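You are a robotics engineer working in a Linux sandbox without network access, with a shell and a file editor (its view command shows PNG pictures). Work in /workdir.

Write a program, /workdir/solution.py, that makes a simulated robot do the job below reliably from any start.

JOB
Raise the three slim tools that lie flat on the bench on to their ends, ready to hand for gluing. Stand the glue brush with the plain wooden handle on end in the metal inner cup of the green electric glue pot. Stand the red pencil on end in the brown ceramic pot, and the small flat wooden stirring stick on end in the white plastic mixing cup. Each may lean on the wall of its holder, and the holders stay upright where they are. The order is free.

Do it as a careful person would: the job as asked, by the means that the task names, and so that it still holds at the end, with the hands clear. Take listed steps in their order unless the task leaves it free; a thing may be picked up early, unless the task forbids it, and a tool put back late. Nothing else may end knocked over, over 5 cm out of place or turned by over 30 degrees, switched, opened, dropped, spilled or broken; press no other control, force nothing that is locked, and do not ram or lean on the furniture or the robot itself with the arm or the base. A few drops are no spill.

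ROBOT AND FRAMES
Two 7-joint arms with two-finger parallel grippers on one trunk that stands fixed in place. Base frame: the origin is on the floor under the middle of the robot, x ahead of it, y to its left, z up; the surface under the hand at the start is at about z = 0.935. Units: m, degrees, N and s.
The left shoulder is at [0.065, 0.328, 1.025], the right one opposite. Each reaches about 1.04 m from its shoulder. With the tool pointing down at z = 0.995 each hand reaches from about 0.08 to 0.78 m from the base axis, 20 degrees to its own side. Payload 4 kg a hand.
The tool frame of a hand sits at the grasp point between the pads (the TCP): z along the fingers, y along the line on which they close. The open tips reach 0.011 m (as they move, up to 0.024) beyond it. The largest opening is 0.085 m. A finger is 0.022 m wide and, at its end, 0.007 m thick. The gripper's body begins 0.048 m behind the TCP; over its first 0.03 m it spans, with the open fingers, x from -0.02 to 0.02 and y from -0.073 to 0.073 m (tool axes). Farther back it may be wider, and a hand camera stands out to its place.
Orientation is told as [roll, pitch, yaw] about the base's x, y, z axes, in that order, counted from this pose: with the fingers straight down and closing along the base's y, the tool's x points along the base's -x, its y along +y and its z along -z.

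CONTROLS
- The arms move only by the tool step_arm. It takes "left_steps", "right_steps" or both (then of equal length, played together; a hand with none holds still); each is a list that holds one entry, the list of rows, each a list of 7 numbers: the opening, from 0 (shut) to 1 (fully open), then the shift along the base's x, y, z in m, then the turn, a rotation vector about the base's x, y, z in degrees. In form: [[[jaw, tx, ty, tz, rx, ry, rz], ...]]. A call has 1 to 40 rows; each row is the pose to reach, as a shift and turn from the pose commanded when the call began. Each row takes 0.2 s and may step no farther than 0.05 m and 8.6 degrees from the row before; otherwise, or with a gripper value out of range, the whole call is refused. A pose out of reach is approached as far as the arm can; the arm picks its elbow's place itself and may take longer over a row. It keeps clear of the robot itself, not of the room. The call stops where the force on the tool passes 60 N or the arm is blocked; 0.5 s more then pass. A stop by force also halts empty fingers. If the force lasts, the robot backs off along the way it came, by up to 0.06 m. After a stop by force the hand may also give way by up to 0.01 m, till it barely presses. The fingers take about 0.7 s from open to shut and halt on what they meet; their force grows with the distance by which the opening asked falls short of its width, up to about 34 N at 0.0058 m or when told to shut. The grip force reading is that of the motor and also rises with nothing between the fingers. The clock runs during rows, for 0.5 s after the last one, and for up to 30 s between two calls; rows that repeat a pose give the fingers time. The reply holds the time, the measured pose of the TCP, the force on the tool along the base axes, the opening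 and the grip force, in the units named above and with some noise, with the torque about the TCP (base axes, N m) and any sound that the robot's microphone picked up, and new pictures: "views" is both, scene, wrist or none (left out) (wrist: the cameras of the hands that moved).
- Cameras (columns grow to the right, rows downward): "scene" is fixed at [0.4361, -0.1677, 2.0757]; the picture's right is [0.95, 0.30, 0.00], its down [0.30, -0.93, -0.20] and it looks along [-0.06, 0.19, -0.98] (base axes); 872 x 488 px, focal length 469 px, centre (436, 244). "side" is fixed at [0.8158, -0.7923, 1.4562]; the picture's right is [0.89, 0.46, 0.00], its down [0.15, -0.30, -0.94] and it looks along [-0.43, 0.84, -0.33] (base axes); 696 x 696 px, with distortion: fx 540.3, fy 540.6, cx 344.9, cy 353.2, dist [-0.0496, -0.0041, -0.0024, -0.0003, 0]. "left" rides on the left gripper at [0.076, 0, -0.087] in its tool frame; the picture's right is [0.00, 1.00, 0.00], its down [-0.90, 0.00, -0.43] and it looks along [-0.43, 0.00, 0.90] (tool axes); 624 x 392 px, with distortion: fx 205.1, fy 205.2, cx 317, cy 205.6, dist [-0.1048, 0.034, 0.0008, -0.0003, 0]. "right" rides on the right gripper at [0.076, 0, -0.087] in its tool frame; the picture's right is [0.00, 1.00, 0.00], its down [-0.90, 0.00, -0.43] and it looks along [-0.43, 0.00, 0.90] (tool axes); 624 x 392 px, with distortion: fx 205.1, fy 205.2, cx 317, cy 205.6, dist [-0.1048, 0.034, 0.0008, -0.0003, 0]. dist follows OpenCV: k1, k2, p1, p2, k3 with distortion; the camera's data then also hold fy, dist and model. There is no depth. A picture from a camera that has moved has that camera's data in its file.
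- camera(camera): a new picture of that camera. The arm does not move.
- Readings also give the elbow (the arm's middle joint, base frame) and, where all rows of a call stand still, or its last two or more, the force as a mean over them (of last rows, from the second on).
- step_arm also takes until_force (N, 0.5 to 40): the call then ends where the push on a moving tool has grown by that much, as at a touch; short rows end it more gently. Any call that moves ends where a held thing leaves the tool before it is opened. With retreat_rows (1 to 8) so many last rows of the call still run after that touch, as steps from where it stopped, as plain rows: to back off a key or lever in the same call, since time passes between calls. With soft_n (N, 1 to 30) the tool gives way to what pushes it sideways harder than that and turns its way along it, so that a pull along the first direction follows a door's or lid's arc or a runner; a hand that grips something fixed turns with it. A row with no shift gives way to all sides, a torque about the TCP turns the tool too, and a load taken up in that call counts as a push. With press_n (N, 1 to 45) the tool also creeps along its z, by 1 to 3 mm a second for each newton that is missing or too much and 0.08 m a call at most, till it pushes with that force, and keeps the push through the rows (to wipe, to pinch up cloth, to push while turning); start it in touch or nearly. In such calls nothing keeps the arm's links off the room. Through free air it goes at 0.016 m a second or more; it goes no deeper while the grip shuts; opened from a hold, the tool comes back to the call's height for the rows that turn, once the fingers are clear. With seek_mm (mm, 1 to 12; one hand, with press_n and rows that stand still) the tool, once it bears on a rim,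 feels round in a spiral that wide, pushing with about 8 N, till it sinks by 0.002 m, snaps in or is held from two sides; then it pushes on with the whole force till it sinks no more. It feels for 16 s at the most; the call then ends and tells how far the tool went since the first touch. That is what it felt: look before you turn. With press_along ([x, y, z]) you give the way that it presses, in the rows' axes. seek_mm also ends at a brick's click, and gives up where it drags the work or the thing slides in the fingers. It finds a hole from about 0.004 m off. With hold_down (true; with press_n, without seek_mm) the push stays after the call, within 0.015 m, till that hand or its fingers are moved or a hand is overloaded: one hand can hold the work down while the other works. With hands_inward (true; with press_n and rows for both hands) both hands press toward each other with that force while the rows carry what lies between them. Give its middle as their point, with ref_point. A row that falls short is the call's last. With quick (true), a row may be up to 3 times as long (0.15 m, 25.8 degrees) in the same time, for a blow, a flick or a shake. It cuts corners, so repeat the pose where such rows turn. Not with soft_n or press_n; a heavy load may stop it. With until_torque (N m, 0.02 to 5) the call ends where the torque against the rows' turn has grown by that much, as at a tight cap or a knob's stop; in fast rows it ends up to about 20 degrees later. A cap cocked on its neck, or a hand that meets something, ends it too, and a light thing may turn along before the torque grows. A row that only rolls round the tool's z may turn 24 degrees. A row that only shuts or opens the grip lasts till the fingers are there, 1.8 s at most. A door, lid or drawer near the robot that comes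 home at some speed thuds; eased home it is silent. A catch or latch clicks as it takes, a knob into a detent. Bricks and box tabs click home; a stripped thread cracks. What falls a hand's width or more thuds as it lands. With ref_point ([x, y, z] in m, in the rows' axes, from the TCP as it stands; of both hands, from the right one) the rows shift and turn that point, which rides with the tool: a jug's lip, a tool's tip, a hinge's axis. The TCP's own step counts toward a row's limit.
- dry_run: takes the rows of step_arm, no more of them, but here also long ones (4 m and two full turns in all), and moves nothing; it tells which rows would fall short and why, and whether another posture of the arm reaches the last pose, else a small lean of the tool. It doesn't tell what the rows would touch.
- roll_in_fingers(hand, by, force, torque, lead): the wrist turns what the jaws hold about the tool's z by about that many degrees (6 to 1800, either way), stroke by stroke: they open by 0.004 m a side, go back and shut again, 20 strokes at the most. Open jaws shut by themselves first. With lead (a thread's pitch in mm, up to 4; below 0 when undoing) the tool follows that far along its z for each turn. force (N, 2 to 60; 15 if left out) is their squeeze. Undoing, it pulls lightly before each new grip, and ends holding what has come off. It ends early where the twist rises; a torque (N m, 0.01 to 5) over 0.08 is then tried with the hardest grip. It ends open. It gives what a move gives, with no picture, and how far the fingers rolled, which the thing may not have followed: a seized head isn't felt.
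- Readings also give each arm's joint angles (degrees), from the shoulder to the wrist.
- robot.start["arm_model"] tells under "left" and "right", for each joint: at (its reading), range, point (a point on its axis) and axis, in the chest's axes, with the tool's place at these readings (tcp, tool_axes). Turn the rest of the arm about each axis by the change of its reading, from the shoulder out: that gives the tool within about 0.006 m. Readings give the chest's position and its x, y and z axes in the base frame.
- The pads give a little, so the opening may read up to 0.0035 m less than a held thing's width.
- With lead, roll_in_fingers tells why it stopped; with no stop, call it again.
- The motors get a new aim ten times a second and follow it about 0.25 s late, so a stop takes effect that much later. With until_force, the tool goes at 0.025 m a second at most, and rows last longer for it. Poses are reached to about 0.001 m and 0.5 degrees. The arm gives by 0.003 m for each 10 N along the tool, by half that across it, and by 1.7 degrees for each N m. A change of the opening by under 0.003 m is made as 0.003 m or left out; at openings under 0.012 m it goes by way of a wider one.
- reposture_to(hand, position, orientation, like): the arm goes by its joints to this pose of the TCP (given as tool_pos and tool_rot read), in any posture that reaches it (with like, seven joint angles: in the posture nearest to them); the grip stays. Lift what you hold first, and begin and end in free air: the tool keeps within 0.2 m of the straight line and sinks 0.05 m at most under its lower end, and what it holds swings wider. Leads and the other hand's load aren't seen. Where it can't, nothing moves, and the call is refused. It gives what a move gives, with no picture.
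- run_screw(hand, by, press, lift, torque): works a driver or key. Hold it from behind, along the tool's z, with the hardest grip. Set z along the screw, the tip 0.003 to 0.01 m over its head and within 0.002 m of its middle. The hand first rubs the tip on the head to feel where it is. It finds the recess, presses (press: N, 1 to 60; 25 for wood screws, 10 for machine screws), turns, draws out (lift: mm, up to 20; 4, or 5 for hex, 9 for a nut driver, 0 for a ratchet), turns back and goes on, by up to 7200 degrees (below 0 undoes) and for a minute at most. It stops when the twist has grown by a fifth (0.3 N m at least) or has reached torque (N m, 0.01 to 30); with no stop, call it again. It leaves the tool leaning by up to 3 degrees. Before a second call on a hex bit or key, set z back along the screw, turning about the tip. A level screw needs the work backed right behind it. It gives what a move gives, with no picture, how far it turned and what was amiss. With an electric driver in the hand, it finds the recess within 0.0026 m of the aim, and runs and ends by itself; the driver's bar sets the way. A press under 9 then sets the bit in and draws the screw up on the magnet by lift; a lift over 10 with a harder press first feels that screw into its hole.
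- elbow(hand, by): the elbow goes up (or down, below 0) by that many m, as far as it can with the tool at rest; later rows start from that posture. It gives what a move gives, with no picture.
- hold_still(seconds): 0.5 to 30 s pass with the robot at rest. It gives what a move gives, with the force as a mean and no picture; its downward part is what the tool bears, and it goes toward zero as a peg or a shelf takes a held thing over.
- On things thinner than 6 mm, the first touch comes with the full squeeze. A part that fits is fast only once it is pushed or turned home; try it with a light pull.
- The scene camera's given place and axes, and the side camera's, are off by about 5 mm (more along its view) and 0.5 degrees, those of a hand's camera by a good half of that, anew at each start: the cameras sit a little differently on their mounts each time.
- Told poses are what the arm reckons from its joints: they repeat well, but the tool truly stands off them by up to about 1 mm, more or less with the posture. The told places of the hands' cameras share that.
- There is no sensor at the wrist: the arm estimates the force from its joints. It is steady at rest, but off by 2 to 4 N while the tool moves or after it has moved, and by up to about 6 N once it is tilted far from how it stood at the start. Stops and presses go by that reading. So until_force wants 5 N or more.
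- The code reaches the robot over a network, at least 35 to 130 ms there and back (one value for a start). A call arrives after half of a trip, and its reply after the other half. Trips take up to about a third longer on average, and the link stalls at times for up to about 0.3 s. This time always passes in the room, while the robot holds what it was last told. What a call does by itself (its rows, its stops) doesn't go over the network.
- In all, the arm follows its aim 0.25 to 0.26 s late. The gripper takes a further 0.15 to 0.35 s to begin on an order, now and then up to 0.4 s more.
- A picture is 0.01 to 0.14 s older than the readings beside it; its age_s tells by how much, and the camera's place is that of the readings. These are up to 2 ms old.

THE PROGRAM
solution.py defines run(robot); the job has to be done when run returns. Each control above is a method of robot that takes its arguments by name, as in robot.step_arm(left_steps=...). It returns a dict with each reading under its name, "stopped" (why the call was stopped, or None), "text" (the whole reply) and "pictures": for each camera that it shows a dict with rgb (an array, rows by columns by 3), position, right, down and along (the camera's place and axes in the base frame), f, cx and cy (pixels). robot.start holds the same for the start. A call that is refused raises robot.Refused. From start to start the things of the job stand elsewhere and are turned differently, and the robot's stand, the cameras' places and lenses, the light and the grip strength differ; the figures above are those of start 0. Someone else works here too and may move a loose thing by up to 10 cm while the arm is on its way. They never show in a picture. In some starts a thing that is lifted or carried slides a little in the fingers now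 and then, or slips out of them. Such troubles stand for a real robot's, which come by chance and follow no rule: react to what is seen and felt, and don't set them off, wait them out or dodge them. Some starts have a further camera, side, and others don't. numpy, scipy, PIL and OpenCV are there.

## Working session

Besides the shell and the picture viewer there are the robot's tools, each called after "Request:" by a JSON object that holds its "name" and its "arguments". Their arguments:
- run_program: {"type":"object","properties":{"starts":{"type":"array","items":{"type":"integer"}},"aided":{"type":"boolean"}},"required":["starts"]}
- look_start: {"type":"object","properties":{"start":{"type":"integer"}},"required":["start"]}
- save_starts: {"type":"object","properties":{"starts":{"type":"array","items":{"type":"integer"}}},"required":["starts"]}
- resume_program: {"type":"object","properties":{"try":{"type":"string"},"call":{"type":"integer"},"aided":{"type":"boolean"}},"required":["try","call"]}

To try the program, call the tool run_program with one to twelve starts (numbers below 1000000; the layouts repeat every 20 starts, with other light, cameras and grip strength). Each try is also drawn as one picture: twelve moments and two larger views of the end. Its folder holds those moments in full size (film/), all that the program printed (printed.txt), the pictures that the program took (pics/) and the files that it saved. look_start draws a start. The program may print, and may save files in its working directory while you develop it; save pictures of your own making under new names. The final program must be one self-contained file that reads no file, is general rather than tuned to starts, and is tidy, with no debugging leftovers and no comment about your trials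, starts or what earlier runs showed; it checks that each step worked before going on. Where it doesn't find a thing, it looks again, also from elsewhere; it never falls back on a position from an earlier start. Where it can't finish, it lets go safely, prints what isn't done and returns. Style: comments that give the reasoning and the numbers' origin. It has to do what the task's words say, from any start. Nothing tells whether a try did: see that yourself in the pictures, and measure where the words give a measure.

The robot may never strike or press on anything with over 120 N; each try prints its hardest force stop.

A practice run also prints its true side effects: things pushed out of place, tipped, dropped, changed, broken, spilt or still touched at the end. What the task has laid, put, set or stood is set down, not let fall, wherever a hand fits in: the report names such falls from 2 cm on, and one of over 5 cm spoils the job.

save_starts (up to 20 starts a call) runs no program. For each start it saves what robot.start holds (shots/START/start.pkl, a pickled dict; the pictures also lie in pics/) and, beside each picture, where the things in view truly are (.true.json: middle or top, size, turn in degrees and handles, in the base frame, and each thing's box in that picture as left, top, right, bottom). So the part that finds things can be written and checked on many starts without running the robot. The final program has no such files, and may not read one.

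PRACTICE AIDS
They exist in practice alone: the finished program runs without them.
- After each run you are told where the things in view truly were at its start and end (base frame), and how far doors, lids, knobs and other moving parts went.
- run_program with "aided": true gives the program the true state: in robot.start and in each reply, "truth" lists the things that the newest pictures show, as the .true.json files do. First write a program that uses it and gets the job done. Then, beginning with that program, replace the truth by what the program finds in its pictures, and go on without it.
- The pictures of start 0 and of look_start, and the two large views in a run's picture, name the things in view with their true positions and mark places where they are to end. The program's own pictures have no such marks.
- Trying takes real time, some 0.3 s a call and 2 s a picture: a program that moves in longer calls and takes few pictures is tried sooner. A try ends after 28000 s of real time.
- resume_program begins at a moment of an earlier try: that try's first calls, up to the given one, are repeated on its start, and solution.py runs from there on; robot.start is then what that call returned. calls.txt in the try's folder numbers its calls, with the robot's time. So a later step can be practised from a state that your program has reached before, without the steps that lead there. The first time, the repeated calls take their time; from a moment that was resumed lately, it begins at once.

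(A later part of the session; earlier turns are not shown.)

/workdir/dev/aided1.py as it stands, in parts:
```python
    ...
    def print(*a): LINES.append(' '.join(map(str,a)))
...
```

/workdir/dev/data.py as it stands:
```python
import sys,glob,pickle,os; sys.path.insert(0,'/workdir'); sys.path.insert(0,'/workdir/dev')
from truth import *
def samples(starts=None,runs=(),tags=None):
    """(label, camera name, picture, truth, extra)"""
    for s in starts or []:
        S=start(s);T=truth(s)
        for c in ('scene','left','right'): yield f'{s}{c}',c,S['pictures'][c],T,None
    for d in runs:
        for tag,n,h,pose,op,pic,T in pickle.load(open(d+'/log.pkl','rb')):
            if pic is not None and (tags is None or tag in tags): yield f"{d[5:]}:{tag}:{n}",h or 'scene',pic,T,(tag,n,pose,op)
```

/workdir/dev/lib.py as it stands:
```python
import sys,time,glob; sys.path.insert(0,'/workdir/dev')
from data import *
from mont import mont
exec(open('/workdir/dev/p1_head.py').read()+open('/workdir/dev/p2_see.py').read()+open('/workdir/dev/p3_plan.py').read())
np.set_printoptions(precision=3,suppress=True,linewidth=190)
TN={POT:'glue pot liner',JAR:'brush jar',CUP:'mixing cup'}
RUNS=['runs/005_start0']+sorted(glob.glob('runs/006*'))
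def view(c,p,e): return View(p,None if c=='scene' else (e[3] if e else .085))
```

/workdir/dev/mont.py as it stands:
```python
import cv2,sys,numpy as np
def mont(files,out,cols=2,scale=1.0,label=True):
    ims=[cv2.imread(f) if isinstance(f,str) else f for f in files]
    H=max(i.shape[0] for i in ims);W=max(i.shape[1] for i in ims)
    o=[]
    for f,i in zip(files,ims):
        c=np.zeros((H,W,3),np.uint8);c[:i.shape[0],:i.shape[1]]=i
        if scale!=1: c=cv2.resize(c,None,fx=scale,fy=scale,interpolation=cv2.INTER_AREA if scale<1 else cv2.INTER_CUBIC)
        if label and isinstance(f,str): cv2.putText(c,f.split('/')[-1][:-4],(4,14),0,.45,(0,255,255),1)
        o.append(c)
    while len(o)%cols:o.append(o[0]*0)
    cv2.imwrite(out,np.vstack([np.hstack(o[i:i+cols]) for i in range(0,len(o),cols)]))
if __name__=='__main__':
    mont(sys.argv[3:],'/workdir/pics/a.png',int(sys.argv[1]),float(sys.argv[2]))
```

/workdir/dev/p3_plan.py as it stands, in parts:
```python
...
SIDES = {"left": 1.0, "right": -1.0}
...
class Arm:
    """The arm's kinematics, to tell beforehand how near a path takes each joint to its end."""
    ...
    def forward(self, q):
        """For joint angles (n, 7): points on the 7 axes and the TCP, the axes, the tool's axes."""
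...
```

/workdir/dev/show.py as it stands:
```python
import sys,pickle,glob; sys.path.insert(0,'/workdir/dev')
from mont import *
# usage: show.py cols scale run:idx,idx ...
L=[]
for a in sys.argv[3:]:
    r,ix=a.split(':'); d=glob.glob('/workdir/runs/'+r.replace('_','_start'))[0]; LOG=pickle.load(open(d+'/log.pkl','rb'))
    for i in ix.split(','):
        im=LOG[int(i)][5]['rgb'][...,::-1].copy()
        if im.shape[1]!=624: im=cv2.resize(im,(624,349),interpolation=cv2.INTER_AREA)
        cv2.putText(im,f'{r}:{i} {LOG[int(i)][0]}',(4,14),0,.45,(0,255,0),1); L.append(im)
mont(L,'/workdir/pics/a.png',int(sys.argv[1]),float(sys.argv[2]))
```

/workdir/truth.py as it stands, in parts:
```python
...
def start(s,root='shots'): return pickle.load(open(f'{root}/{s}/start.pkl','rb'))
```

Request:
{"name": "run_program", "arguments": {"starts": [6,11,12,13,14,15,16,17], "aided": true}}

```text
start 6: the program ran to its end; ended at 148 s after 65 calls; force stops 0; side effects: none; picture: runs/008_start6/film.png
truly, at the start (base frame, m): glue brush middle [0.35, 0.183, 0.943], turned -90.0 degrees; glue pot liner middle [0.775, 0.1, 1.056], turned -90.0 degrees; stirring stick middle [0.347, 0.067, 0.938], turned 80.0 degrees; mixing cup middle [0.466, 0.09, 0.978], turned 71.0 degrees; pencil middle [0.419, -0.364, 0.939], turned -20.0 degrees; brush jar middle [0.322, -0.28, 0.977], turned -92.0 degrees; kitchen scale tare button middle [0.584, 0.375, 0.954], slid to -0.0 (shut 0.0, open 0.002); white keytop middle [0.65, -0.35, 0.956], turned -90.0 degrees; white keytop middle [0.65, -0.385, 0.956], turned -90.0 degrees; white keytop middle [0.65, -0.42, 0.956], turned -90.0 degrees; white keytop middle [0.65, -0.455, 0.956], turned -90.0 degrees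; white keytop middle [0.65, -0.49, 0.956], turned -90.0 degrees; white keytop middle [0.65, -0.525, 0.956], turned -90.0 degrees; kitchen scale middle [0.67, 0.43, 0.944], turned -90.0 degrees; keytop rack middle [0.647, -0.49, 0.95], turned -90.0 degrees; key lead middle [0.682, -0.262, 0.944], turned -90.0 degrees
truly, at the end (base frame, m): glue brush middle [0.778, 0.144, 1.088], turned 45.0 degrees; glue pot liner middle [0.773, 0.103, 1.056], turned -94.0 degrees; stirring stick middle [0.435, 0.087, 1.019], turned 2.0 degrees; mixing cup middle [0.466, 0.09, 0.978], turned 71.0 degrees; pencil middle [0.315, -0.258, 1.024], turned 101.0 degrees; brush jar middle [0.322, -0.28, 0.977], turned -92.0 degrees; polishing rag middle [0.412, 0.695, 0.938], its own corners [[0.301, 0.782, 0.938], [0.328, 0.585, 0.941], [0.523, 0.611, 0.939], [0.499, 0.805, 0.938]], 100% lying open; kitchen scale tare button middle [0.584, 0.375, 0.954], slid to -0.0 (shut 0.0, open 0.002); white keytop middle [0.65, -0.455, 0.956], turned -90.0 degrees; white keytop middle [0.65, -0.49, 0.956], turned -90.0 degrees; white keytop middle [0.65, -0.42, 0.956], turned -90.0 degrees; white keytop middle [0.65, -0.525, 0.956], turned -90.0 degrees; white keytop middle [0.65, -0.385, 0.956], turned -90.0 degrees; white keytop middle [0.65, -0.56, 0.956], turned -90.0 degrees; white keytop middle [0.65, -0.35, 0.956], turned -90.0 degrees; sanding block middle [0.6, 0.63, 0.95], turned -10.0 degrees
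truly, parts that move: kitchen scale tare button slides from 0 (shut) to 2 (open) mm: -0 at the start, -0 to -0 on the way, -0 at the end; dial turns from 0 (shut) to 355 (open) degrees: 0 at the start, 0 to 0 on the way, 0 at the end; glue pot switch turns from -14 (shut) to 14 (open) degrees: -14 at the start, -14 to -14 on the way, -14 at the end; jacket thermometer needle turns from 0 (shut) to 270 (open) degrees: 0 at the start, 0 to 0 on the way, 0 at the end

start 11: the program ran to its end; ended at 133 s after 58 calls; force stops 0; side effects: none; picture: runs/008_start11/film.png
truly, at the start (base frame, m): glue brush middle [0.3, 0.233, 0.943], turned -90.0 degrees; glue pot liner middle [0.725, 0.15, 1.056], turned -90.0 degrees; stirring stick middle [0.262, 0.007, 0.938], turned -102.0 degrees; mixing cup middle [0.412, 0.129, 0.978], turned 14.0 degrees; pencil middle [0.317, -0.26, 0.939], turned 130.0 degrees; brush jar middle [0.414, 0.026, 0.977], turned 122.0 degrees; kitchen scale tare button middle [0.534, 0.425, 0.954], slid to -0.0 (shut 0.0, open 0.002); white keytop middle [0.6, -0.335, 0.956], turned -90.0 degrees; white keytop middle [0.6, -0.37, 0.956], turned -90.0 degrees; white keytop middle [0.6, -0.3, 0.956], turned -90.0 degrees; white keytop middle [0.6, -0.405, 0.956], turned -90.0 degrees; white keytop middle [0.6, -0.44, 0.956], turned -90.0 degrees; white keytop middle [0.6, -0.475, 0.956], turned -90.0 degrees; keytop rack middle [0.597, -0.44, 0.95], turned -90.0 degrees; white keytop middle [0.6, -0.51, 0.956], turned -90.0 degrees; white keytop middle [0.6, -0.545, 0.956], turned -90.0 degrees
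truly, at the end (base frame, m): glue brush middle [0.695, 0.119, 1.088], turned 73.0 degrees; glue pot liner middle [0.723, 0.15, 1.056], turned -88.0 degrees; stirring stick middle [0.377, 0.129, 1.019], turned 179.0 degrees; mixing cup middle [0.409, 0.128, 0.978], turned 12.0 degrees; pencil middle [0.417, 0.003, 1.025], turned -86.0 degrees; brush jar middle [0.414, 0.026, 0.977], turned 122.0 degrees; kitchen scale tare button middle [0.534, 0.425, 0.954], slid to -0.0 (shut 0.0, open 0.002); white keytop middle [0.6, -0.475, 0.956], turned -90.0 degrees; white keytop middle [0.6, -0.44, 0.956], turned -90.0 degrees; white keytop middle [0.6, -0.51, 0.956], turned -90.0 degrees; white keytop middle [0.6, -0.405, 0.956], turned -90.0 degrees; white keytop middle [0.6, -0.545, 0.956], turned -90.0 degrees; white keytop middle [0.6, -0.37, 0.956], turned -90.0 degrees; polishing rag middle [0.362, 0.745, 0.938], its own corners [[0.251, 0.832, 0.938], [0.278, 0.635, 0.941], [0.473, 0.661, 0.939], [0.449, 0.855, 0.938]], 100% lying open; white keytop middle [0.6, -0.58, 0.956], turned -90.0 degrees; white keytop middle [0.6, -0.335, 0.956], turned -90.0 degrees
truly, parts that move: kitchen scale tare button slides from 0 (shut) to 2 (open) mm: -0 at the start, -0 to -0 on the way, -0 at the end; dial turns from 0 (shut) to 355 (open) degrees: 0 at the start, 0 to 0 on the way, 0 at the end; glue pot switch turns from -14 (shut) to 14 (open) degrees: -14 at the start, -14 to -14 on the way, -14 at the end; ink pad lid turns from 0 (shut) to 165 (open) degrees: -0 at the start, -0 to -0 on the way, -0 at the end

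start 12: the program ran to its end; ended at 148 s after 63 calls; force stops 0; side effects: none; picture: runs/008_start12/film.png
truly, at the start (base frame, m): glue brush middle [0.35, 0.233, 0.943], turned -90.0 degrees; glue pot liner middle [0.775, 0.15, 1.056], turned -90.0 degrees; stirring stick middle [0.341, -0.009, 0.938], turned -43.0 degrees; mixing cup middle [0.4, 0.127, 0.978], turned -137.0 degrees; pencil middle [0.392, -0.404, 0.939], turned 24.0 degrees; brush jar middle [0.501, -0.313, 0.977], turned 153.0 degrees; kitchen scale tare button middle [0.584, 0.425, 0.954], slid to -0.0 (shut 0.0, open 0.002); white keytop middle [0.65, -0.335, 0.956], turned -90.0 degrees; white keytop middle [0.65, -0.37, 0.956], turned -90.0 degrees; white keytop middle [0.65, -0.3, 0.956], turned -90.0 degrees; white keytop middle [0.65, -0.405, 0.956], turned -90.0 degrees; white keytop middle [0.65, -0.44, 0.956], turned -90.0 degrees; white keytop middle [0.65, -0.475, 0.956], turned -90.0 degrees; keytop rack middle [0.647, -0.44, 0.95], turned -90.0 degrees; white keytop middle [0.65, -0.51, 0.956], turned -90.0 degrees; white keytop middle [0.65, -0.545, 0.956], turned -90.0 degrees
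truly, at the end (base frame, m): glue brush middle [0.756, 0.111, 1.088], turned 90.0 degrees; glue pot liner middle [0.773, 0.149, 1.056], turned -89.0 degrees; stirring stick middle [0.403, 0.096, 1.019], turned 98.0 degrees; mixing cup middle [0.4, 0.127, 0.978], turned -137.0 degrees; pencil middle [0.487, -0.295, 1.024], turned -54.0 degrees; brush jar middle [0.501, -0.313, 0.977], turned 154.0 degrees; kitchen scale tare button middle [0.584, 0.425, 0.954], slid to -0.0 (shut 0.0, open 0.002); polishing rag middle [0.412, 0.745, 0.938], its own corners [[0.301, 0.832, 0.938], [0.328, 0.635, 0.941], [0.523, 0.661, 0.939], [0.499, 0.855, 0.938]], 100% lying open; white keytop middle [0.65, -0.475, 0.956], turned -90.0 degrees; white keytop middle [0.65, -0.44, 0.956], turned -90.0 degrees; white keytop middle [0.65, -0.51, 0.956], turned -90.0 degrees; white keytop middle [0.65, -0.405, 0.956], turned -90.0 degrees; white keytop middle [0.65, -0.545, 0.956], turned -90.0 degrees; white keytop middle [0.65, -0.37, 0.956], turned -90.0 degrees; white keytop middle [0.65, -0.58, 0.956], turned -90.0 degrees; white keytop middle [0.65, -0.335, 0.956], turned -90.0 degrees
truly, parts that move: kitchen scale tare button slides from 0 (shut) to 2 (open) mm: -0 at the start, -0 to -0 on the way, -0 at the end; dial turns from 0 (shut) to 355 (open) degrees: 0 at the start, 0 to 0 on the way, 0 at the end; glue pot switch turns from -14 (shut) to 14 (open) degrees: -14 at the start, -14 to -14 on the way, -14 at the end; jacket thermometer needle turns from 0 (shut) to 270 (open) degrees: 0 at the start, 0 to 0 on the way, 0 at the end

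start 13: the program ran to its end; ended at 681 s after 340 calls; force stops 0; side effects: none; picture: runs/008_start13/film.png
truly, at the start (base frame, m): glue brush middle [0.3, 0.233, 0.943], turned -90.0 degrees; glue pot liner middle [0.725, 0.15, 1.056], turned -90.0 degrees; stirring stick middle [0.308, -0.01, 0.938], turned -101.0 degrees; mixing cup middle [0.41, 0.032, 0.978], turned 0.0 degrees; pencil middle [0.299, -0.219, 0.939], turned -171.0 degrees; brush jar middle [0.435, -0.174, 0.977], turned 170.0 degrees; kitchen scale tare button middle [0.534, 0.425, 0.954], slid to -0.0 (shut 0.0, open 0.002); white keytop middle [0.6, -0.335, 0.956], turned -90.0 degrees; white keytop middle [0.6, -0.37, 0.956], turned -90.0 degrees; white keytop middle [0.6, -0.3, 0.956], turned -90.0 degrees; white keytop middle [0.6, -0.405, 0.956], turned -90.0 degrees; white keytop middle [0.6, -0.44, 0.956], turned -90.0 degrees; white keytop middle [0.6, -0.475, 0.956], turned -90.0 degrees; keytop rack middle [0.597, -0.44, 0.95], turned -90.0 degrees; white keytop middle [0.6, -0.51, 0.956], turned -90.0 degrees; white keytop middle [0.6, -0.545, 0.956], turned -90.0 degrees
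truly, at the end (base frame, m): glue brush middle [0.331, 0.244, 0.943], turned -90.0 degrees; glue pot liner middle [0.725, 0.15, 1.056], turned -90.0 degrees; stirring stick middle [0.31, -0.023, 0.941], turned -110.0 degrees; mixing cup middle [0.41, 0.032, 0.978], turned 0.0 degrees; pencil middle [0.416, -0.163, 1.025], turned 139.0 degrees; brush jar middle [0.435, -0.174, 0.977], turned 170.0 degrees; kitchen scale tare button middle [0.534, 0.425, 0.954], slid to -0.0 (shut 0.0, open 0.002); white keytop middle [0.6, -0.475, 0.956], turned -90.0 degrees; white keytop middle [0.6, -0.44, 0.956], turned -90.0 degrees; white keytop middle [0.6, -0.51, 0.956], turned -90.0 degrees; white keytop middle [0.6, -0.405, 0.956], turned -90.0 degrees; white keytop middle [0.6, -0.545, 0.956], turned -90.0 degrees; white keytop middle [0.6, -0.37, 0.956], turned -90.0 degrees; polishing rag middle [0.362, 0.745, 0.938], its own corners [[0.251, 0.832, 0.938], [0.278, 0.635, 0.941], [0.473, 0.661, 0.939], [0.449, 0.855, 0.938]], 100% lying open; white keytop middle [0.6, -0.58, 0.956], turned -90.0 degrees; white keytop middle [0.6, -0.335, 0.956], turned -90.0 degrees
truly, parts that move: kitchen scale tare button slides from 0 (shut) to 2 (open) mm: -0 at the start, -0 to -0 on the way, -0 at the end; dial turns from 0 (shut) to 355 (open) degrees: 0 at the start, 0 to 0 on the way, 0 at the end; glue pot switch turns from -14 (shut) to 14 (open) degrees: -14 at the start, -14 to -14 on the way, -14 at the end; jacket thermometer needle turns from 0 (shut) to 270 (open) degrees: 0 at the start, 0 to 0 on the way, 0 at the end; ink pad lid turns from 0 (shut) to 165 (open) degrees: -0 at the start, -0 to -0 on the way, -0 at the end

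start 14: the program ran to its end; ended at 452 s after 239 calls; force stops 0; side effects: none; picture: runs/008_start14/film.png
truly, at the start (base frame, m): glue brush middle [0.3, 0.233, 0.943], turned -90.0 degrees; glue pot liner middle [0.725, 0.15, 1.056], turned -90.0 degrees; stirring stick middle [0.359, 0.078, 0.938], turned 88.0 degrees; mixing cup middle [0.426, 0.001, 0.978], turned -3.0 degrees; pencil middle [0.36, -0.254, 0.939], turned -173.0 degrees; brush jar middle [0.32, -0.178, 0.977], turned -105.0 degrees; kitchen scale tare button middle [0.534, 0.425, 0.954], slid to -0.0 (shut 0.0, open 0.002); white keytop middle [0.6, -0.335, 0.956], turned -90.0 degrees; white keytop middle [0.6, -0.37, 0.956], turned -90.0 degrees; white keytop middle [0.6, -0.3, 0.956], turned -90.0 degrees; white keytop middle [0.6, -0.405, 0.956], turned -90.0 degrees; white keytop middle [0.6, -0.44, 0.956], turned -90.0 degrees; white keytop middle [0.6, -0.475, 0.956], turned -90.0 degrees; keytop rack middle [0.597, -0.44, 0.95], turned -90.0 degrees; white keytop middle [0.6, -0.51, 0.956], turned -90.0 degrees; white keytop middle [0.6, -0.545, 0.956], turned -90.0 degrees
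truly, at the end (base frame, m): glue brush middle [0.716, 0.191, 1.088], turned 79.0 degrees; glue pot liner middle [0.725, 0.151, 1.056], turned -89.0 degrees; stirring stick middle [0.394, 0.007, 1.019], turned 168.0 degrees; mixing cup middle [0.425, 0.001, 0.978], turned -2.0 degrees; pencil middle [0.361, -0.267, 0.939], turned -175.0 degrees; brush jar middle [0.32, -0.178, 0.977], turned -105.0 degrees; kitchen scale tare button middle [0.534, 0.425, 0.954], slid to -0.0 (shut 0.0, open 0.002); white keytop middle [0.6, -0.475, 0.956], turned -90.0 degrees; white keytop middle [0.6, -0.44, 0.956], turned -90.0 degrees; white keytop middle [0.6, -0.51, 0.956], turned -90.0 degrees; white keytop middle [0.6, -0.405, 0.956], turned -90.0 degrees; white keytop middle [0.6, -0.545, 0.956], turned -90.0 degrees; white keytop middle [0.6, -0.37, 0.956], turned -90.0 degrees; polishing rag middle [0.362, 0.745, 0.938], its own corners [[0.251, 0.832, 0.938], [0.278, 0.635, 0.941], [0.473, 0.661, 0.939], [0.449, 0.855, 0.938]], 100% lying open; white keytop middle [0.6, -0.58, 0.956], turned -90.0 degrees; white keytop middle [0.6, -0.335, 0.956], turned -90.0 degrees
truly, parts that move: kitchen scale tare button slides from 0 (shut) to 2 (open) mm: -0 at the start, -0 to -0 on the way, -0 at the end; dial turns from 0 (shut) to 355 (open) degrees: 0 at the start, 0 to 0 on the way, 0 at the end; glue pot switch turns from -14 (shut) to 14 (open) degrees: -14 at the start, -14 to -14 on the way, -14 at the end; liner thermometer needle turns from 0 (shut) to 270 (open) degrees: 0 at the start, 0 to 0 on the way, 0 at the end; jacket thermometer needle turns from 0 (shut) to 270 (open) degrees: 0 at the start, 0 to 0 on the way, 0 at the end

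start 15: the program ran to its end; ended at 133 s after 62 calls; force stops 0; side effects: none; picture: runs/008_start15/film.png
truly, at the start (base frame, m): glue brush middle [0.3, 0.233, 0.943], turned -90.0 degrees; glue pot liner middle [0.725, 0.15, 1.056], turned -90.0 degrees; stirring stick middle [0.388, 0.014, 0.938], turned -159.0 degrees; mixing cup middle [0.387, 0.12, 0.978], turned -35.0 degrees; pencil middle [0.262, -0.06, 0.939], turned 81.0 degrees; brush jar middle [0.392, -0.214, 0.977], turned 163.0 degrees; kitchen scale tare button middle [0.534, 0.425, 0.954], slid to -0.0 (shut 0.0, open 0.002); white keytop middle [0.6, -0.335, 0.956], turned -90.0 degrees; white keytop middle [0.6, -0.37, 0.956], turned -90.0 degrees; white keytop middle [0.6, -0.3, 0.956], turned -90.0 degrees; white keytop middle [0.6, -0.405, 0.956], turned -90.0 degrees; white keytop middle [0.6, -0.44, 0.956], turned -90.0 degrees; white keytop middle [0.6, -0.475, 0.956], turned -90.0 degrees; keytop rack middle [0.597, -0.44, 0.95], turned -90.0 degrees; white keytop middle [0.6, -0.51, 0.956], turned -90.0 degrees; white keytop middle [0.6, -0.545, 0.956], turned -90.0 degrees
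truly, at the end (base frame, m): glue brush middle [0.705, 0.109, 1.088], turned 98.0 degrees; glue pot liner middle [0.723, 0.146, 1.056], turned -91.0 degrees; stirring stick middle [0.383, 0.099, 1.006], turned -100.0 degrees; mixing cup middle [0.387, 0.12, 0.978], turned -35.0 degrees; pencil middle [0.375, -0.2, 1.025], turned -36.0 degrees; brush jar middle [0.392, -0.214, 0.977], turned 163.0 degrees; kitchen scale tare button middle [0.534, 0.425, 0.954], slid to -0.0 (shut 0.0, open 0.002); white keytop middle [0.6, -0.475, 0.956], turned -90.0 degrees; white keytop middle [0.6, -0.44, 0.956], turned -90.0 degrees; white keytop middle [0.6, -0.51, 0.956], turned -90.0 degrees; white keytop middle [0.6, -0.405, 0.956], turned -90.0 degrees; white keytop middle [0.6, -0.545, 0.956], turned -90.0 degrees; white keytop middle [0.6, -0.37, 0.956], turned -90.0 degrees; polishing rag middle [0.362, 0.745, 0.938], its own corners [[0.251, 0.832, 0.938], [0.278, 0.635, 0.941], [0.473, 0.661, 0.939], [0.449, 0.855, 0.938]], 100% lying open; white keytop middle [0.6, -0.58, 0.956], turned -90.0 degrees; white keytop middle [0.6, -0.335, 0.956], turned -90.0 degrees
truly, parts that move: kitchen scale tare button slides from 0 (shut) to 2 (open) mm: -0 at the start, -0 to -0 on the way, -0 at the end; dial turns from 0 (shut) to 355 (open) degrees: 0 at the start, 0 to 0 on the way, 0 at the end; glue pot switch turns from -14 (shut) to 14 (open) degrees: -14 at the start, -14 to -14 on the way, -14 at the end; jacket thermometer needle turns from 0 (shut) to 270 (open) degrees: 0 at the start, 0 to 0 on the way, 0 at the end

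start 16: the program ran to its end; ended at 441 s after 168 calls; force stops 0; side effects: none; picture: runs/008_start16/film.png
truly, at the start (base frame, m): glue brush middle [0.25, 0.233, 0.943], turned -90.0 degrees; glue pot liner middle [0.675, 0.15, 1.056], turned -90.0 degrees; stirring stick middle [0.239, -0.063, 0.938], turned -178.0 degrees; mixing cup middle [0.363, 0.014, 0.978], turned -58.0 degrees; pencil middle [0.26, -0.228, 0.939], turned 73.0 degrees; brush jar middle [0.382, -0.219, 0.977], turned -104.0 degrees; kitchen scale tare button middle [0.484, 0.425, 0.954], slid to -0.0 (shut 0.0, open 0.002); white keytop middle [0.55, -0.335, 0.956], turned -90.0 degrees; white keytop middle [0.55, -0.37, 0.956], turned -90.0 degrees; white keytop middle [0.55, -0.3, 0.956], turned -90.0 degrees; white keytop middle [0.55, -0.405, 0.956], turned -90.0 degrees; white keytop middle [0.55, -0.44, 0.956], turned -90.0 degrees; white keytop middle [0.55, -0.475, 0.956], turned -90.0 degrees; keytop rack middle [0.547, -0.44, 0.95], turned -90.0 degrees; white keytop middle [0.55, -0.51, 0.956], turned -90.0 degrees; kitchen scale middle [0.57, 0.48, 0.944], turned -90.0 degrees
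truly, at the end (base frame, m): glue brush middle [0.648, 0.114, 1.087], turned 86.0 degrees; glue pot liner middle [0.673, 0.147, 1.056], turned -90.0 degrees; stirring stick middle [0.238, -0.056, 0.938], turned -176.0 degrees; mixing cup middle [0.363, 0.014, 0.978], turned -58.0 degrees; pencil middle [0.368, -0.201, 1.024], turned 119.0 degrees; brush jar middle [0.382, -0.219, 0.977], turned -104.0 degrees; kitchen scale tare button middle [0.484, 0.425, 0.954], slid to -0.0 (shut 0.0, open 0.002); white keytop middle [0.55, -0.475, 0.956], turned -90.0 degrees; white keytop middle [0.55, -0.44, 0.956], turned -90.0 degrees; white keytop middle [0.55, -0.51, 0.956], turned -90.0 degrees; white keytop middle [0.55, -0.405, 0.956], turned -90.0 degrees; white keytop middle [0.55, -0.545, 0.956], turned -90.0 degrees; white keytop middle [0.55, -0.37, 0.956], turned -90.0 degrees; white keytop middle [0.55, -0.58, 0.956], turned -90.0 degrees; white keytop middle [0.55, -0.335, 0.956], turned -90.0 degrees; keytop rack middle [0.547, -0.44, 0.95], turned -90.0 degrees
truly, parts that move: kitchen scale tare button slides from 0 (shut) to 2 (open) mm: -0 at the start, -0 to -0 on the way, -0 at the end; dial turns from 0 (shut) to 355 (open) degrees: 0 at the start, 0 to 0 on the way, 0 at the end; glue pot switch turns from -14 (shut) to 14 (open) degrees: -14 at the start, -14 to -14 on the way, -14 at the end

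start 17: the program ran to its end; ended at 417 s after 212 calls; force stops 0; side effects: none; picture: runs/008_start17/film.png
truly, at the start (base frame, m): glue brush middle [0.3, 0.233, 0.943], turned -90.0 degrees; glue pot liner middle [0.725, 0.15, 1.056], turned -90.0 degrees; stirring stick middle [0.304, 0.133, 0.938], turned 40.0 degrees; mixing cup middle [0.366, 0.003, 0.978], turned -44.0 degrees; pencil middle [0.26, -0.361, 0.939], turned -96.0 degrees; brush jar middle [0.401, -0.142, 0.977], turned -57.0 degrees; kitchen scale tare button middle [0.534, 0.425, 0.954], slid to -0.0 (shut 0.0, open 0.002); white keytop middle [0.6, -0.335, 0.956], turned -90.0 degrees; white keytop middle [0.6, -0.37, 0.956], turned -90.0 degrees; white keytop middle [0.6, -0.3, 0.956], turned -90.0 degrees; white keytop middle [0.6, -0.405, 0.956], turned -90.0 degrees; white keytop middle [0.6, -0.44, 0.956], turned -90.0 degrees; white keytop middle [0.6, -0.475, 0.956], turned -90.0 degrees; keytop rack middle [0.597, -0.44, 0.95], turned -90.0 degrees; white keytop middle [0.6, -0.51, 0.956], turned -90.0 degrees; white keytop middle [0.6, -0.545, 0.956], turned -90.0 degrees
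truly, at the end (base frame, m): glue brush middle [0.704, 0.113, 1.088], turned 81.0 degrees; glue pot liner middle [0.725, 0.15, 1.056], turned -90.0 degrees; stirring stick middle [0.259, 0.137, 0.938], turned 32.0 degrees; mixing cup middle [0.366, 0.003, 0.978], turned -44.0 degrees; pencil middle [0.408, -0.163, 1.025], turned 116.0 degrees; brush jar middle [0.401, -0.142, 0.977], turned -57.0 degrees; kitchen scale tare button middle [0.534, 0.425, 0.954], slid to -0.0 (shut 0.0, open 0.002); white keytop middle [0.6, -0.475, 0.956], turned -90.0 degrees; white keytop middle [0.6, -0.44, 0.956], turned -90.0 degrees; white keytop middle [0.6, -0.51, 0.956], turned -90.0 degrees; white keytop middle [0.6, -0.405, 0.956], turned -90.0 degrees; white keytop middle [0.6, -0.545, 0.956], turned -90.0 degrees; white keytop middle [0.6, -0.37, 0.956], turned -90.0 degrees; polishing rag middle [0.362, 0.745, 0.938], its own corners [[0.251, 0.832, 0.938], [0.278, 0.635, 0.941], [0.473, 0.661, 0.939], [0.449, 0.855, 0.938]], 100% lying open; white keytop middle [0.6, -0.58, 0.956], turned -90.0 degrees; white keytop middle [0.6, -0.335, 0.956], turned -90.0 degrees
truly, parts that move: kitchen scale tare button slides from 0 (shut) to 2 (open) mm: -0 at the start, -0 to -0 on the way, -0 at the end; glue pot switch turns from -14 (shut) to 14 (open) degrees: -14 at the start, -14 to -14 on the way, -14 at the end; ink pad lid turns from 0 (shut) to 165 (open) degrees: -0 at the start, -0 to -0 on the way, -0 at the end; jacket thermometer needle turns from 0 (shut) to 270 (open) degrees: 0 at the start, 0 to 0 on the way, 0 at the end
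```

```bash
cd /workdir; grep END runs/008*/lines.txt | cut -c1-130; for s in 13 14 16 17; do echo "-- $s"; grep -E '!!|plan' runs/008_start$s/lines.txt | cut -c1-170 | head -12; done
```

```text
runs/008_start11/lines.txt: 133.3 END cpu 10 [('glue brush', 10), ('stirring stick', 99), ('pencil', 97)]
runs/008_start12/lines.txt: 148.1 END cpu 11 [('glue brush', 10), ('stirring stick', 98), ('pencil', 99)]
runs/008_start13/lines.txt: 681.0 END cpu 78 [('glue brush', 90), ('stirring stick', 90), ('pencil', 95)]
runs/008_start14/lines.txt: 452.1 END cpu 40 [('glue brush', 8), ('stirring stick', 99), ('pencil', 36)]
runs/008_start15/lines.txt: 132.7 END cpu 12 [('glue brush', 10), ('stirring stick', 55), ('pencil', 95)]
runs/008_start16/lines.txt: 440.5 END cpu 29 [('glue brush', 13), ('stirring stick', 0), ('pencil', 99)]
runs/008_start17/lines.txt: 416.7 END cpu 40 [('glue brush', 11), ('stirring stick', 0), ('pencil', 96)]
runs/008_start6/lines.txt: 147.9 END cpu 11 [('glue brush', 11), ('stirring stick', 98), ('pencil', 99)]
-- 13
  58.5 !!PRINT The glue brush: the glue pot isn't found.
  95.3  plan glue brush left (False, 15, 0.04) [-103.0, 24.0, -156.0, 122.0, 23.0, 72.0, -58.0]
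 113.7 !!PRINT The glue brush: it can't be brought to the glue pot.
 143.9  plan glue brush left (False, 15, 0.04) [-101.0, 24.0, -150.0, 121.0, 25.0, 72.0, -56.0]
 162.1 !!PRINT The glue brush: it can't be brought to the glue pot.
 191.7  plan glue brush left (False, 15, 0.04) [-98.0, 25.0, -148.0, 121.0, 26.0, 73.0, -58.0]
 210.2 !!PRINT The glue brush: it can't be brought to the glue pot.
 240.1  plan glue brush left (False, 15, 0.04) [-94.0, 27.0, -146.0, 121.0, 28.0, 74.0, -58.0]
 258.3 !!PRINT The glue brush: it can't be brought to the glue pot.
 270.4 !!STOP  stopped in row 13 (left hand): the force on the tool changed by as much as was asked; the commanded pose now l
 288.5  plan glue brush left (False, 15, 0.04) [-85.0, 26.0, -133.0, 118.0, 31.0, 72.0, -55.0]
 297.1 !!TOOL SHIFT glue brush [0.352, 0.243, 0.943] [0.331, 0.244, 0.943] -92.0 -91.0
-- 14
  47.6  plan glue brush left (False, 15, 0.04) [-103.0, 26.0, -154.0, 122.0, 24.0, 73.0, -55.0]
  93.0  plan stirring stick left (False, 30, 0.034) [-52.0, 43.0, -107.0, 108.0, 25.0, 62.0, 33.0]
 103.2  plan stirring stick left (False, 30, 0.034) [-51.0, 44.0, -106.0, 107.0, 25.0, 63.0, 34.0]
 144.8  plan pencil right (False, 0, 0.06) [-43.0, 31.0, -89.0, 94.0, 32.0, 86.0, 139.0]
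 155.4  plan pencil right (False, 0, 0.06) [-44.0, 31.0, -88.0, 94.0, 31.0, 86.0, 141.0]
 165.6  plan pencil right (False, 0, 0.06) [-43.0, 31.0, -88.0, 93.0, 32.0, 86.0, 141.0]
 175.5  plan pencil right (False, 0, 0.06) [-43.0, 31.0, -88.0, 93.0, 32.0, 86.0, 141.0]
 182.7 !!PRINT The pencil: it can't be gripped.
 195.4  plan pencil right (False, 0, 0.06) [-43.0, 31.0, -86.0, 93.0, 31.0, 86.0, 142.0]
 212.6 !!SHORT stand [  0.292  -0.152   1.191 -53.191 -95.697   0.179] [  0.293  -0.153   1.18  -53.174 -95.7     0.   ] [ -77.7  -33.2 -148.3  105.8   56.   110.    46.4
 212.6 !!PRINT The pencil: the right hand didn't arrive (out of reach).
 237.5  plan pencil right (False, 0, 0.06) [-41.0, 26.0, -79.0, 92.0, 26.0, 83.0, 147.0]
-- 16
  38.7  plan glue brush left (False, 15, 0.04) [-8.0, -35.0, -22.0, 124.0, -10.0, 74.0, -8.0]
  62.9 !!HOLDER SHIFT glue pot liner [0.675, 0.15, 1.056] [0.673, 0.146, 1.058] 2
  78.1  plan stirring stick right (False, 0, 0.06) [-96.0, -11.0, -133.0, 94.0, -8.0, 78.0, 147.0]
  93.3  plan stirring stick right (True, 15, 0.034) [-73.0, 5.0, -148.0, 109.0, 18.0, 70.0, -78.0]
 111.5 !!SHORT stand [  0.321   0.028   1.173 -18.017 -70.5     0.1  ] [  0.322   0.026   1.152 -17.709 -83.5     0.   ] [ -78.2  -23.9 -161.4   92.    60.3   90.    63.7
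 111.5 !!PRINT The stirring stick: the right hand didn't arrive (out of reach).
 145.6  plan stirring stick right (True, 15, 0.034) [-71.0, 5.0, -147.0, 110.0, 18.0, 70.0, -76.0]
 163.6 !!SHORT stand [  0.321   0.028   1.173 -17.808 -67.4     0.038] [  0.322   0.026   1.152 -17.873 -83.5     0.   ] [ -74.8  -23.2 -155.8   90.7   56.5   87.7   67.3
 163.6 !!PRINT The stirring stick: the right hand didn't arrive (out of reach).
 197.3  plan stirring stick right (True, 15, 0.034) [-75.0, 4.0, -149.0, 109.0, 17.0, 70.0, -76.0]
 214.9 !!SHORT stand [  0.322   0.027   1.175 -17.863 -67.901  -0.188] [  0.322   0.026   1.152 -17.75  -83.5     0.   ] [ -74.3  -23.5 -154.9   90.7   56.6   87.5   67.6
 214.9 !!PRINT The stirring stick: the right hand didn't arrive (out of reach).
-- 17
  34.4  plan glue brush left (False, 15, 0.04) [75.0, -26.0, 19.0, 123.0, 21.0, 74.0, -59.0]
  37.0 !!TOOL SHIFT glue brush [0.3, 0.233, 0.943] [0.374, 0.231, 0.943] -90.0 -90.0
  45.2  plan glue brush left (False, 15, 0.055) [74.0, -19.0, 31.0, 118.0, 21.0, 68.0, -50.0]
  81.6 !!REFUSED reposture_to fetch/hover it found no way there; nothing moved
  98.3  plan stirring stick right (True, 30, 0.034) [-78.0, -9.0, -144.0, 103.0, 11.0, 43.0, -33.0]
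 110.9 !!SHORT stand/bring [  0.301   0.056   1.134 -69.1   -12.2     0.   ] [  0.322   0.021   1.185 340.109 -42.      0.   ] [-102.7  -28.1 -148.9   57.2   -3.4  104.  
 110.9 !!PRINT The stirring stick: the right hand didn't arrive (out of reach).
 141.6  plan stirring stick right (True, 30, 0.034) [-76.0, -10.0, -143.0, 102.0, 12.0, 44.0, -36.0]
 151.1 !!STOP stand/bring stopped in row 1 (right hand): the held thing left the tool; the commanded pose is now the measured one
 151.1 !!PRINT The stirring stick: the right hand didn't arrive (stopped in row 1 (right hand): the held thing left the tool; the commanded pose is now the measured one).
 162.0 !!REFUSED reposture_to fetch/hover it found no way there; nothing moved
 170.8  plan stirring stick right (True, 30, 0.034) [-70.0, -12.0, -148.0, 100.0, 20.0, 50.0, -56.0]
```

```bash
cd /workdir; grep -E "glue pot" runs/008_start13/lines.txt | head -8 | cut -c1-120; sed -n '/144.8  plan/,/155.4/p' runs/008_start14/lines.txt | cut -c1-140; grep -E "SHORT" runs/008_start1[467]/lines.txt | cut -c5-250 | awk 'NR%4==1'; head -c 600 runs/008_start16/calls.txt; grep -c . runs/008_start16/calls.txt; grep -iE "short|clear|reach" runs/008_start16/calls.txt | head -3 | cut -c1-400; grep inhand runs/008*/lines.txt | grep "stand/overview" | cut -d' ' -f1,7- | cut -c14-120
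```

```text
   6.4    match 0 survey/overview/find glue pot 0.86 [0.734 0.155] err 10
  13.8    match 1 survey/locate/scan/find glue pot 0.48 [0.723 0.148] err 3
  15.6    match 2 survey/locate/scan/find glue pot 0.30 [0.721 0.147] err 5
  18.1    match 3 survey/locate/scan/find glue pot 0.17 [0.526 0.223] err 212
  24.3    match 4 survey/locate/scan/find glue pot 0.21 [ 0.555 -0.271] err 454
  26.9    match 5 survey/locate/scan/find glue pot 0.15 [ 0.665 -0.461] err 614
  32.3    match 6 survey/locate/scan/find glue pot -0.00 [0.442 0.206] err 289
  39.8    match 7 survey/locate/scan/find glue pot 0.07 [ 0.55  -0.021] err 245
 144.8  plan pencil right (False, 0, 0.06) [-43.0, 31.0, -89.0, 94.0, 32.0, 86.0, 139.0]
 144.8    match 19 fetch/scan/find brown pot 1.00 [ 0.318 -0.181] err 4
 144.8    match 19 fetch/scan/find pencil 0.74 [ 0.381 -0.258  7.68 ] err 21
 147.5    match 20 fetch/find pencil 0.86 [ 0.361 -0.26   8.208] err 6
 152.1    match 21 fetch/scan/find brown pot 1.00 [ 0.318 -0.182] err 4
 152.1    match 21 fetch/scan/find pencil 1.00 [ 0.36  -0.262  7.121] err 8
 155.4  plan pencil right (False, 0, 0.06) [-44.0, 31.0, -88.0, 94.0, 31.0, 86.0, 141.0]
/008_start14/lines.txt: 212.6 !!SHORT stand [  0.292  -0.152   1.191 -53.191 -95.697   0.179] [  0.293  -0.153   1.18  -53.174 -95.7     0.   ] [ -77.7  -33.2 -148.3  105.8   56.   110.    46.4]
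/008_start16/lines.txt: 214.9 !!SHORT stand [  0.322   0.027   1.175 -17.863 -67.901  -0.188] [  0.322   0.026   1.152 -17.75  -83.5     0.   ] [ -74.3  -23.5 -154.9   90.7   56.6   87.5   67.6]
/008_start17/lines.txt: 110.9 !!SHORT stand/bring [  0.301   0.056   1.134 -69.1   -12.2     0.   ] [  0.322   0.021   1.185 340.109 -42.      0.   ] [-102.7  -28.1 -148.9   57.2   -3.4  104.    61.7]
1 2.1 s step_arm
2 3.7 s step_arm
3 13.5 s reposture_to
4 13.6 s camera
5 20.1 s step_arm
6 20.2 s camera
7 22.9 s step_arm
8 23.0 s camera
9 27.0 s step_arm
10 29.6 s step_arm
11 29.6 s camera
12 32.8 s step_arm
13 38.7 s step_arm
14 38.8 s camera
15 41.0 s step_arm
16 41.2 s camera
17 43.5 s step_arm
18 45.7 s step_arm
19 47.7 s step_arm
20 54.2 s step_arm
21 54.3 s camera
22 56.9 s step_arm
23 62.9 s step_arm
24 63.0 s camera
25 65.1 s step_arm
26 67.0 s step_arm
27 67.1 s camera
28 71.5 s step_arm
29 71.6 s camera
30 78.1 s step_arm
31 78.2 s camera
32 80.5 s step_arm
33 80.6 s camera
34 8168
t11/lines.txt: inhand stand/overview [42.   0.4 32. ] nominal [39.8 -0.  29.9] op 0.0128 tilt 9
t11/lines.txt: inhand stand/overview [34.5  0.3 33.2] nominal [32.8  0.  33.1] op 0.0119 tilt 99
t11/lines.txt: stand/overview [27.8 -0.4 31.5] nominal [31.1 -0.  31.7] op 0.0067 tilt 96
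t12/lines.txt: inhand stand/overview [38.2 -0.1 30.1] nominal [39.8 -0.  29.9] op 0.0132 tilt 9
t12/lines.txt: stand/overview [35.  -2.8 31.2] nominal [32.8 -0.  33.1] op 0.012 tilt 98
t12/lines.txt: stand/overview [34.9 -0.  33.8] nominal [31.1  0.  31.7] op 0.0067 tilt 95
t13/lines.txt: stand/overview [29.8  0.3 31.7] nominal [31.1 -0.  31.7] op 0.0068 tilt 95
t14/lines.txt: inhand stand/overview [42.3 -0.3 30.4] nominal [39.8 -0.  29.9] op 0.0128 tilt 8
t14/lines.txt: stand/overview [28.6 -0.  43.9] nominal [27.9 -0.  43.6] op 0.012 tilt 99
t15/lines.txt: inhand stand/overview [40.1 -0.9 30.2] nominal [39.8 -0.  29.9] op 0.0133 tilt 9
t15/lines.txt: inhand stand/overview [34.7  0.4 33.9] nominal [32.8  0.  33.1] op 0.0119 tilt 99
t15/lines.txt: stand/overview [27.7  0.5 31.5] nominal [31.1 -0.  31.7] op 0.0063 tilt 95
t16/lines.txt: inhand stand/overview [35.6  0.5 28.4] nominal [39.8 -0.  29.9] op 0.0137 tilt 9
t16/lines.txt: stand/overview [33.5 -1.1 48.4] nominal [38.8 -0.  48.7] op 0.0072 tilt 99
t17/lines.txt: inhand stand/overview [55.7 -0.  35.5] nominal [54.3 -0.  33.7] op 0.0119 tilt 10
t17/lines.txt: stand/overview [57.5  0.5 39.5] nominal [58.1 -0.  38.9] op 0.0075 tilt 96
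t6/lines.txt: inhand stand/overview [36.5 -0.4 30. ] nominal [39.8 -0.  29.9] op 0.0136 tilt 10
t6/lines.txt: inhand stand/overview [30.5 -0.  44.7] nominal [27.9  0.  43.6] op 0.012 tilt 98
t6/lines.txt: stand/overview [60.4 -0.  21.5] nominal [60.   0.  20.5] op 0.0072 tilt 96
```

```bash
cd /workdir; python3 dev/show.py 3 1 008_13:1,2 008_14:19,20,21 008_16:13; ls runs/008_start16/film | head -20
```

```text
00_0s.png
01_27s.png
02_63s.png
03_78s.png
04_108s.png
05_137s.png
06_188s.png
07_225s.png
08_267s.png
09_324s.png
10_402s.png
11_441s.png
```

View /workdir/pics/a.png

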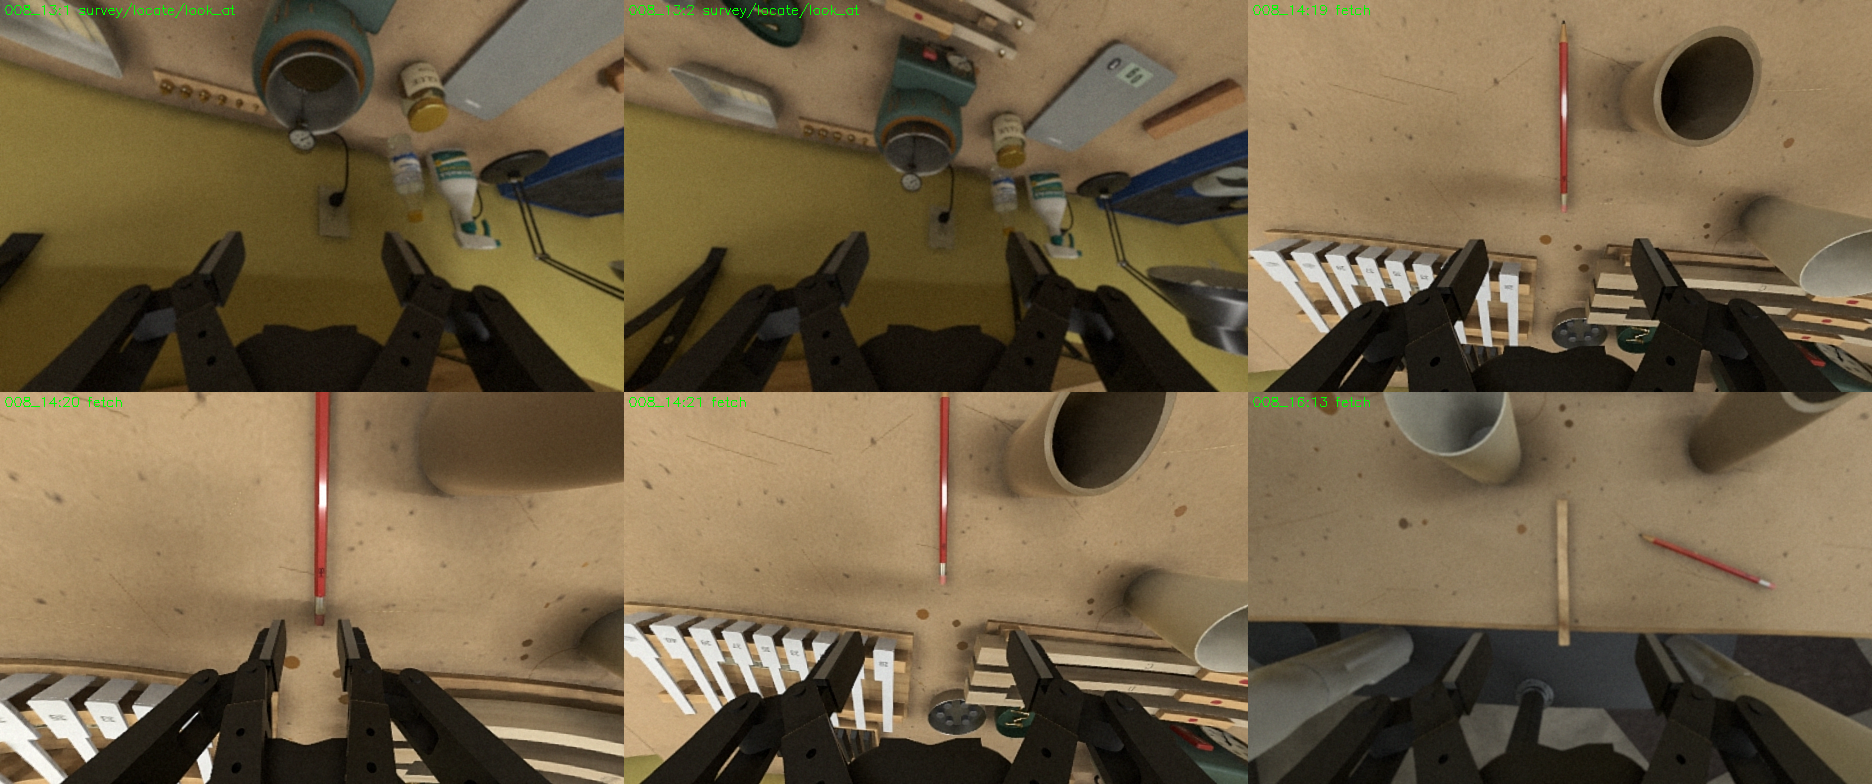

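```bash
cd /workdir; cat > /tmp/v.py <<'E'
exec(open('dev/lib.py').read())
import re
for s in (14,16,17):
    A=Arm(start(s),'right')
    for l in open(f'runs/008_start{s}/lines.txt'):
        if 'SHORT' in l:
            q=np.array(re.findall(r'\[([^\]]*)\]',l)[-1].split(),float); P=A.forward(q[None])[0][0]
            seg=np.vstack([np.linspace(P[1],P[3],20),np.linspace(P[3],P[5],20),np.linspace(P[5],P[7],20)])
            d=np.hypot(seg[:,0]+.07,seg[:,1]); print(s,q,'elbow',P[3],'wrist',P[5],'min',d.min().round(3),d.argmin(),seg[d.argmin()])
A=Arm(start(0),'right'); print(A.points, A.low, A.high)
for h in SIDES:
    A=Arm(start(0),h); print(A.postures[[0,4]], A.forward(A.postures[:1])[0][0][[1,3,5]])
E
python3 /tmp/v.py; python3 dev/mont.py 2 0.9 runs/008_start16/film/04_108s.png shots/16/pics/000_s[ci]*.png runs/008_start17/film/03*.png
```

```text
14 [ -77.7  -33.2 -148.3  105.8   56.   110.    46.4] elbow [-0.007 -0.106  1.375] wrist [0.107 0.094 1.161] min 0.107 25 [ 0.023 -0.053  1.319]
14 [ -79.2  -33.6 -148.8  104.5   56.   110.7   47.6] elbow [-0.001 -0.102  1.373] wrist [0.115 0.1   1.162] min 0.111 24 [ 0.023 -0.059  1.329]
16 [ -78.2  -23.9 -161.4   92.    60.3   90.    63.7] elbow [ 0.007 -0.165  1.409] wrist [0.044 0.118 1.277] min 0.098 30 [ 0.027 -0.016  1.339]
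16 [ -74.8  -23.2 -155.8   90.7   56.5   87.7   67.3] elbow [-0.001 -0.172  1.41 ] wrist [0.048 0.115 1.293] min 0.097 30 [ 0.025 -0.021  1.348]
16 [ -74.3  -23.5 -154.9   90.7   56.6   87.5   67.6] elbow [-0.003 -0.171  1.409] wrist [0.049 0.116 1.291] min 0.096 30 [ 0.024 -0.02   1.347]
16 [ -73.5  -23.1 -154.2   91.2   56.4   86.8   67.4] elbow [-0.004 -0.174  1.411] wrist [0.047 0.113 1.292] min 0.096 30 [ 0.023 -0.023  1.348]
16 [ -71.4  -22.6 -151.5   92.1   55.9   85.3   68.7] elbow [-0.009 -0.18   1.412] wrist [0.047 0.106 1.294] min 0.095 31 [ 0.024 -0.014  1.344]
16 [ -66.3  -23.1 -142.5   90.2   50.8   82.3   73.2] elbow [-0.023 -0.182  1.41 ] wrist [0.054 0.106 1.31 ] min 0.093 30 [ 0.017 -0.031  1.357]
17 [-102.7  -28.1 -148.9   57.2   -3.4  104.    61.7] elbow [ 0.087 -0.13   1.394] wrist [0.277 0.117 1.436] min 0.204 19 [ 0.087 -0.13   1.394]
[[ 0.06  -0.33   0.896]
 [ 0.065 -0.329  1.024]
 [ 0.096 -0.423  1.21 ]
 [ 0.118 -0.514  1.399]
 [ 0.286 -0.394  1.426]
 [ 0.374 -0.336  1.438]
 [ 0.373 -0.335  1.271]
 [ 0.374 -0.335  1.129]] [-175. -126. -175.    2. -175. -117. -175.] [175. 126. 175. 145. 175. 117. 175.]
[[-104.806   27.927 -118.994   84.429   25.535  108.158 -135.   ]
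 [-104.806   27.927 -118.994   84.429 -154.465 -108.158 -135.   ]] [[ 0.055  0.328  1.024]
 [-0.003  0.512  1.399]
 [ 0.29   0.46   1.5  ]]
[[-104.77    27.89  -118.995   84.444   25.499  108.134 -135.   ]
 [-104.77    27.89  -118.995   84.444 -154.501 -108.134 -135.   ]] [[ 0.055 -0.329  1.024]
 [-0.003 -0.512  1.399]
 [ 0.29  -0.46   1.499]]
```

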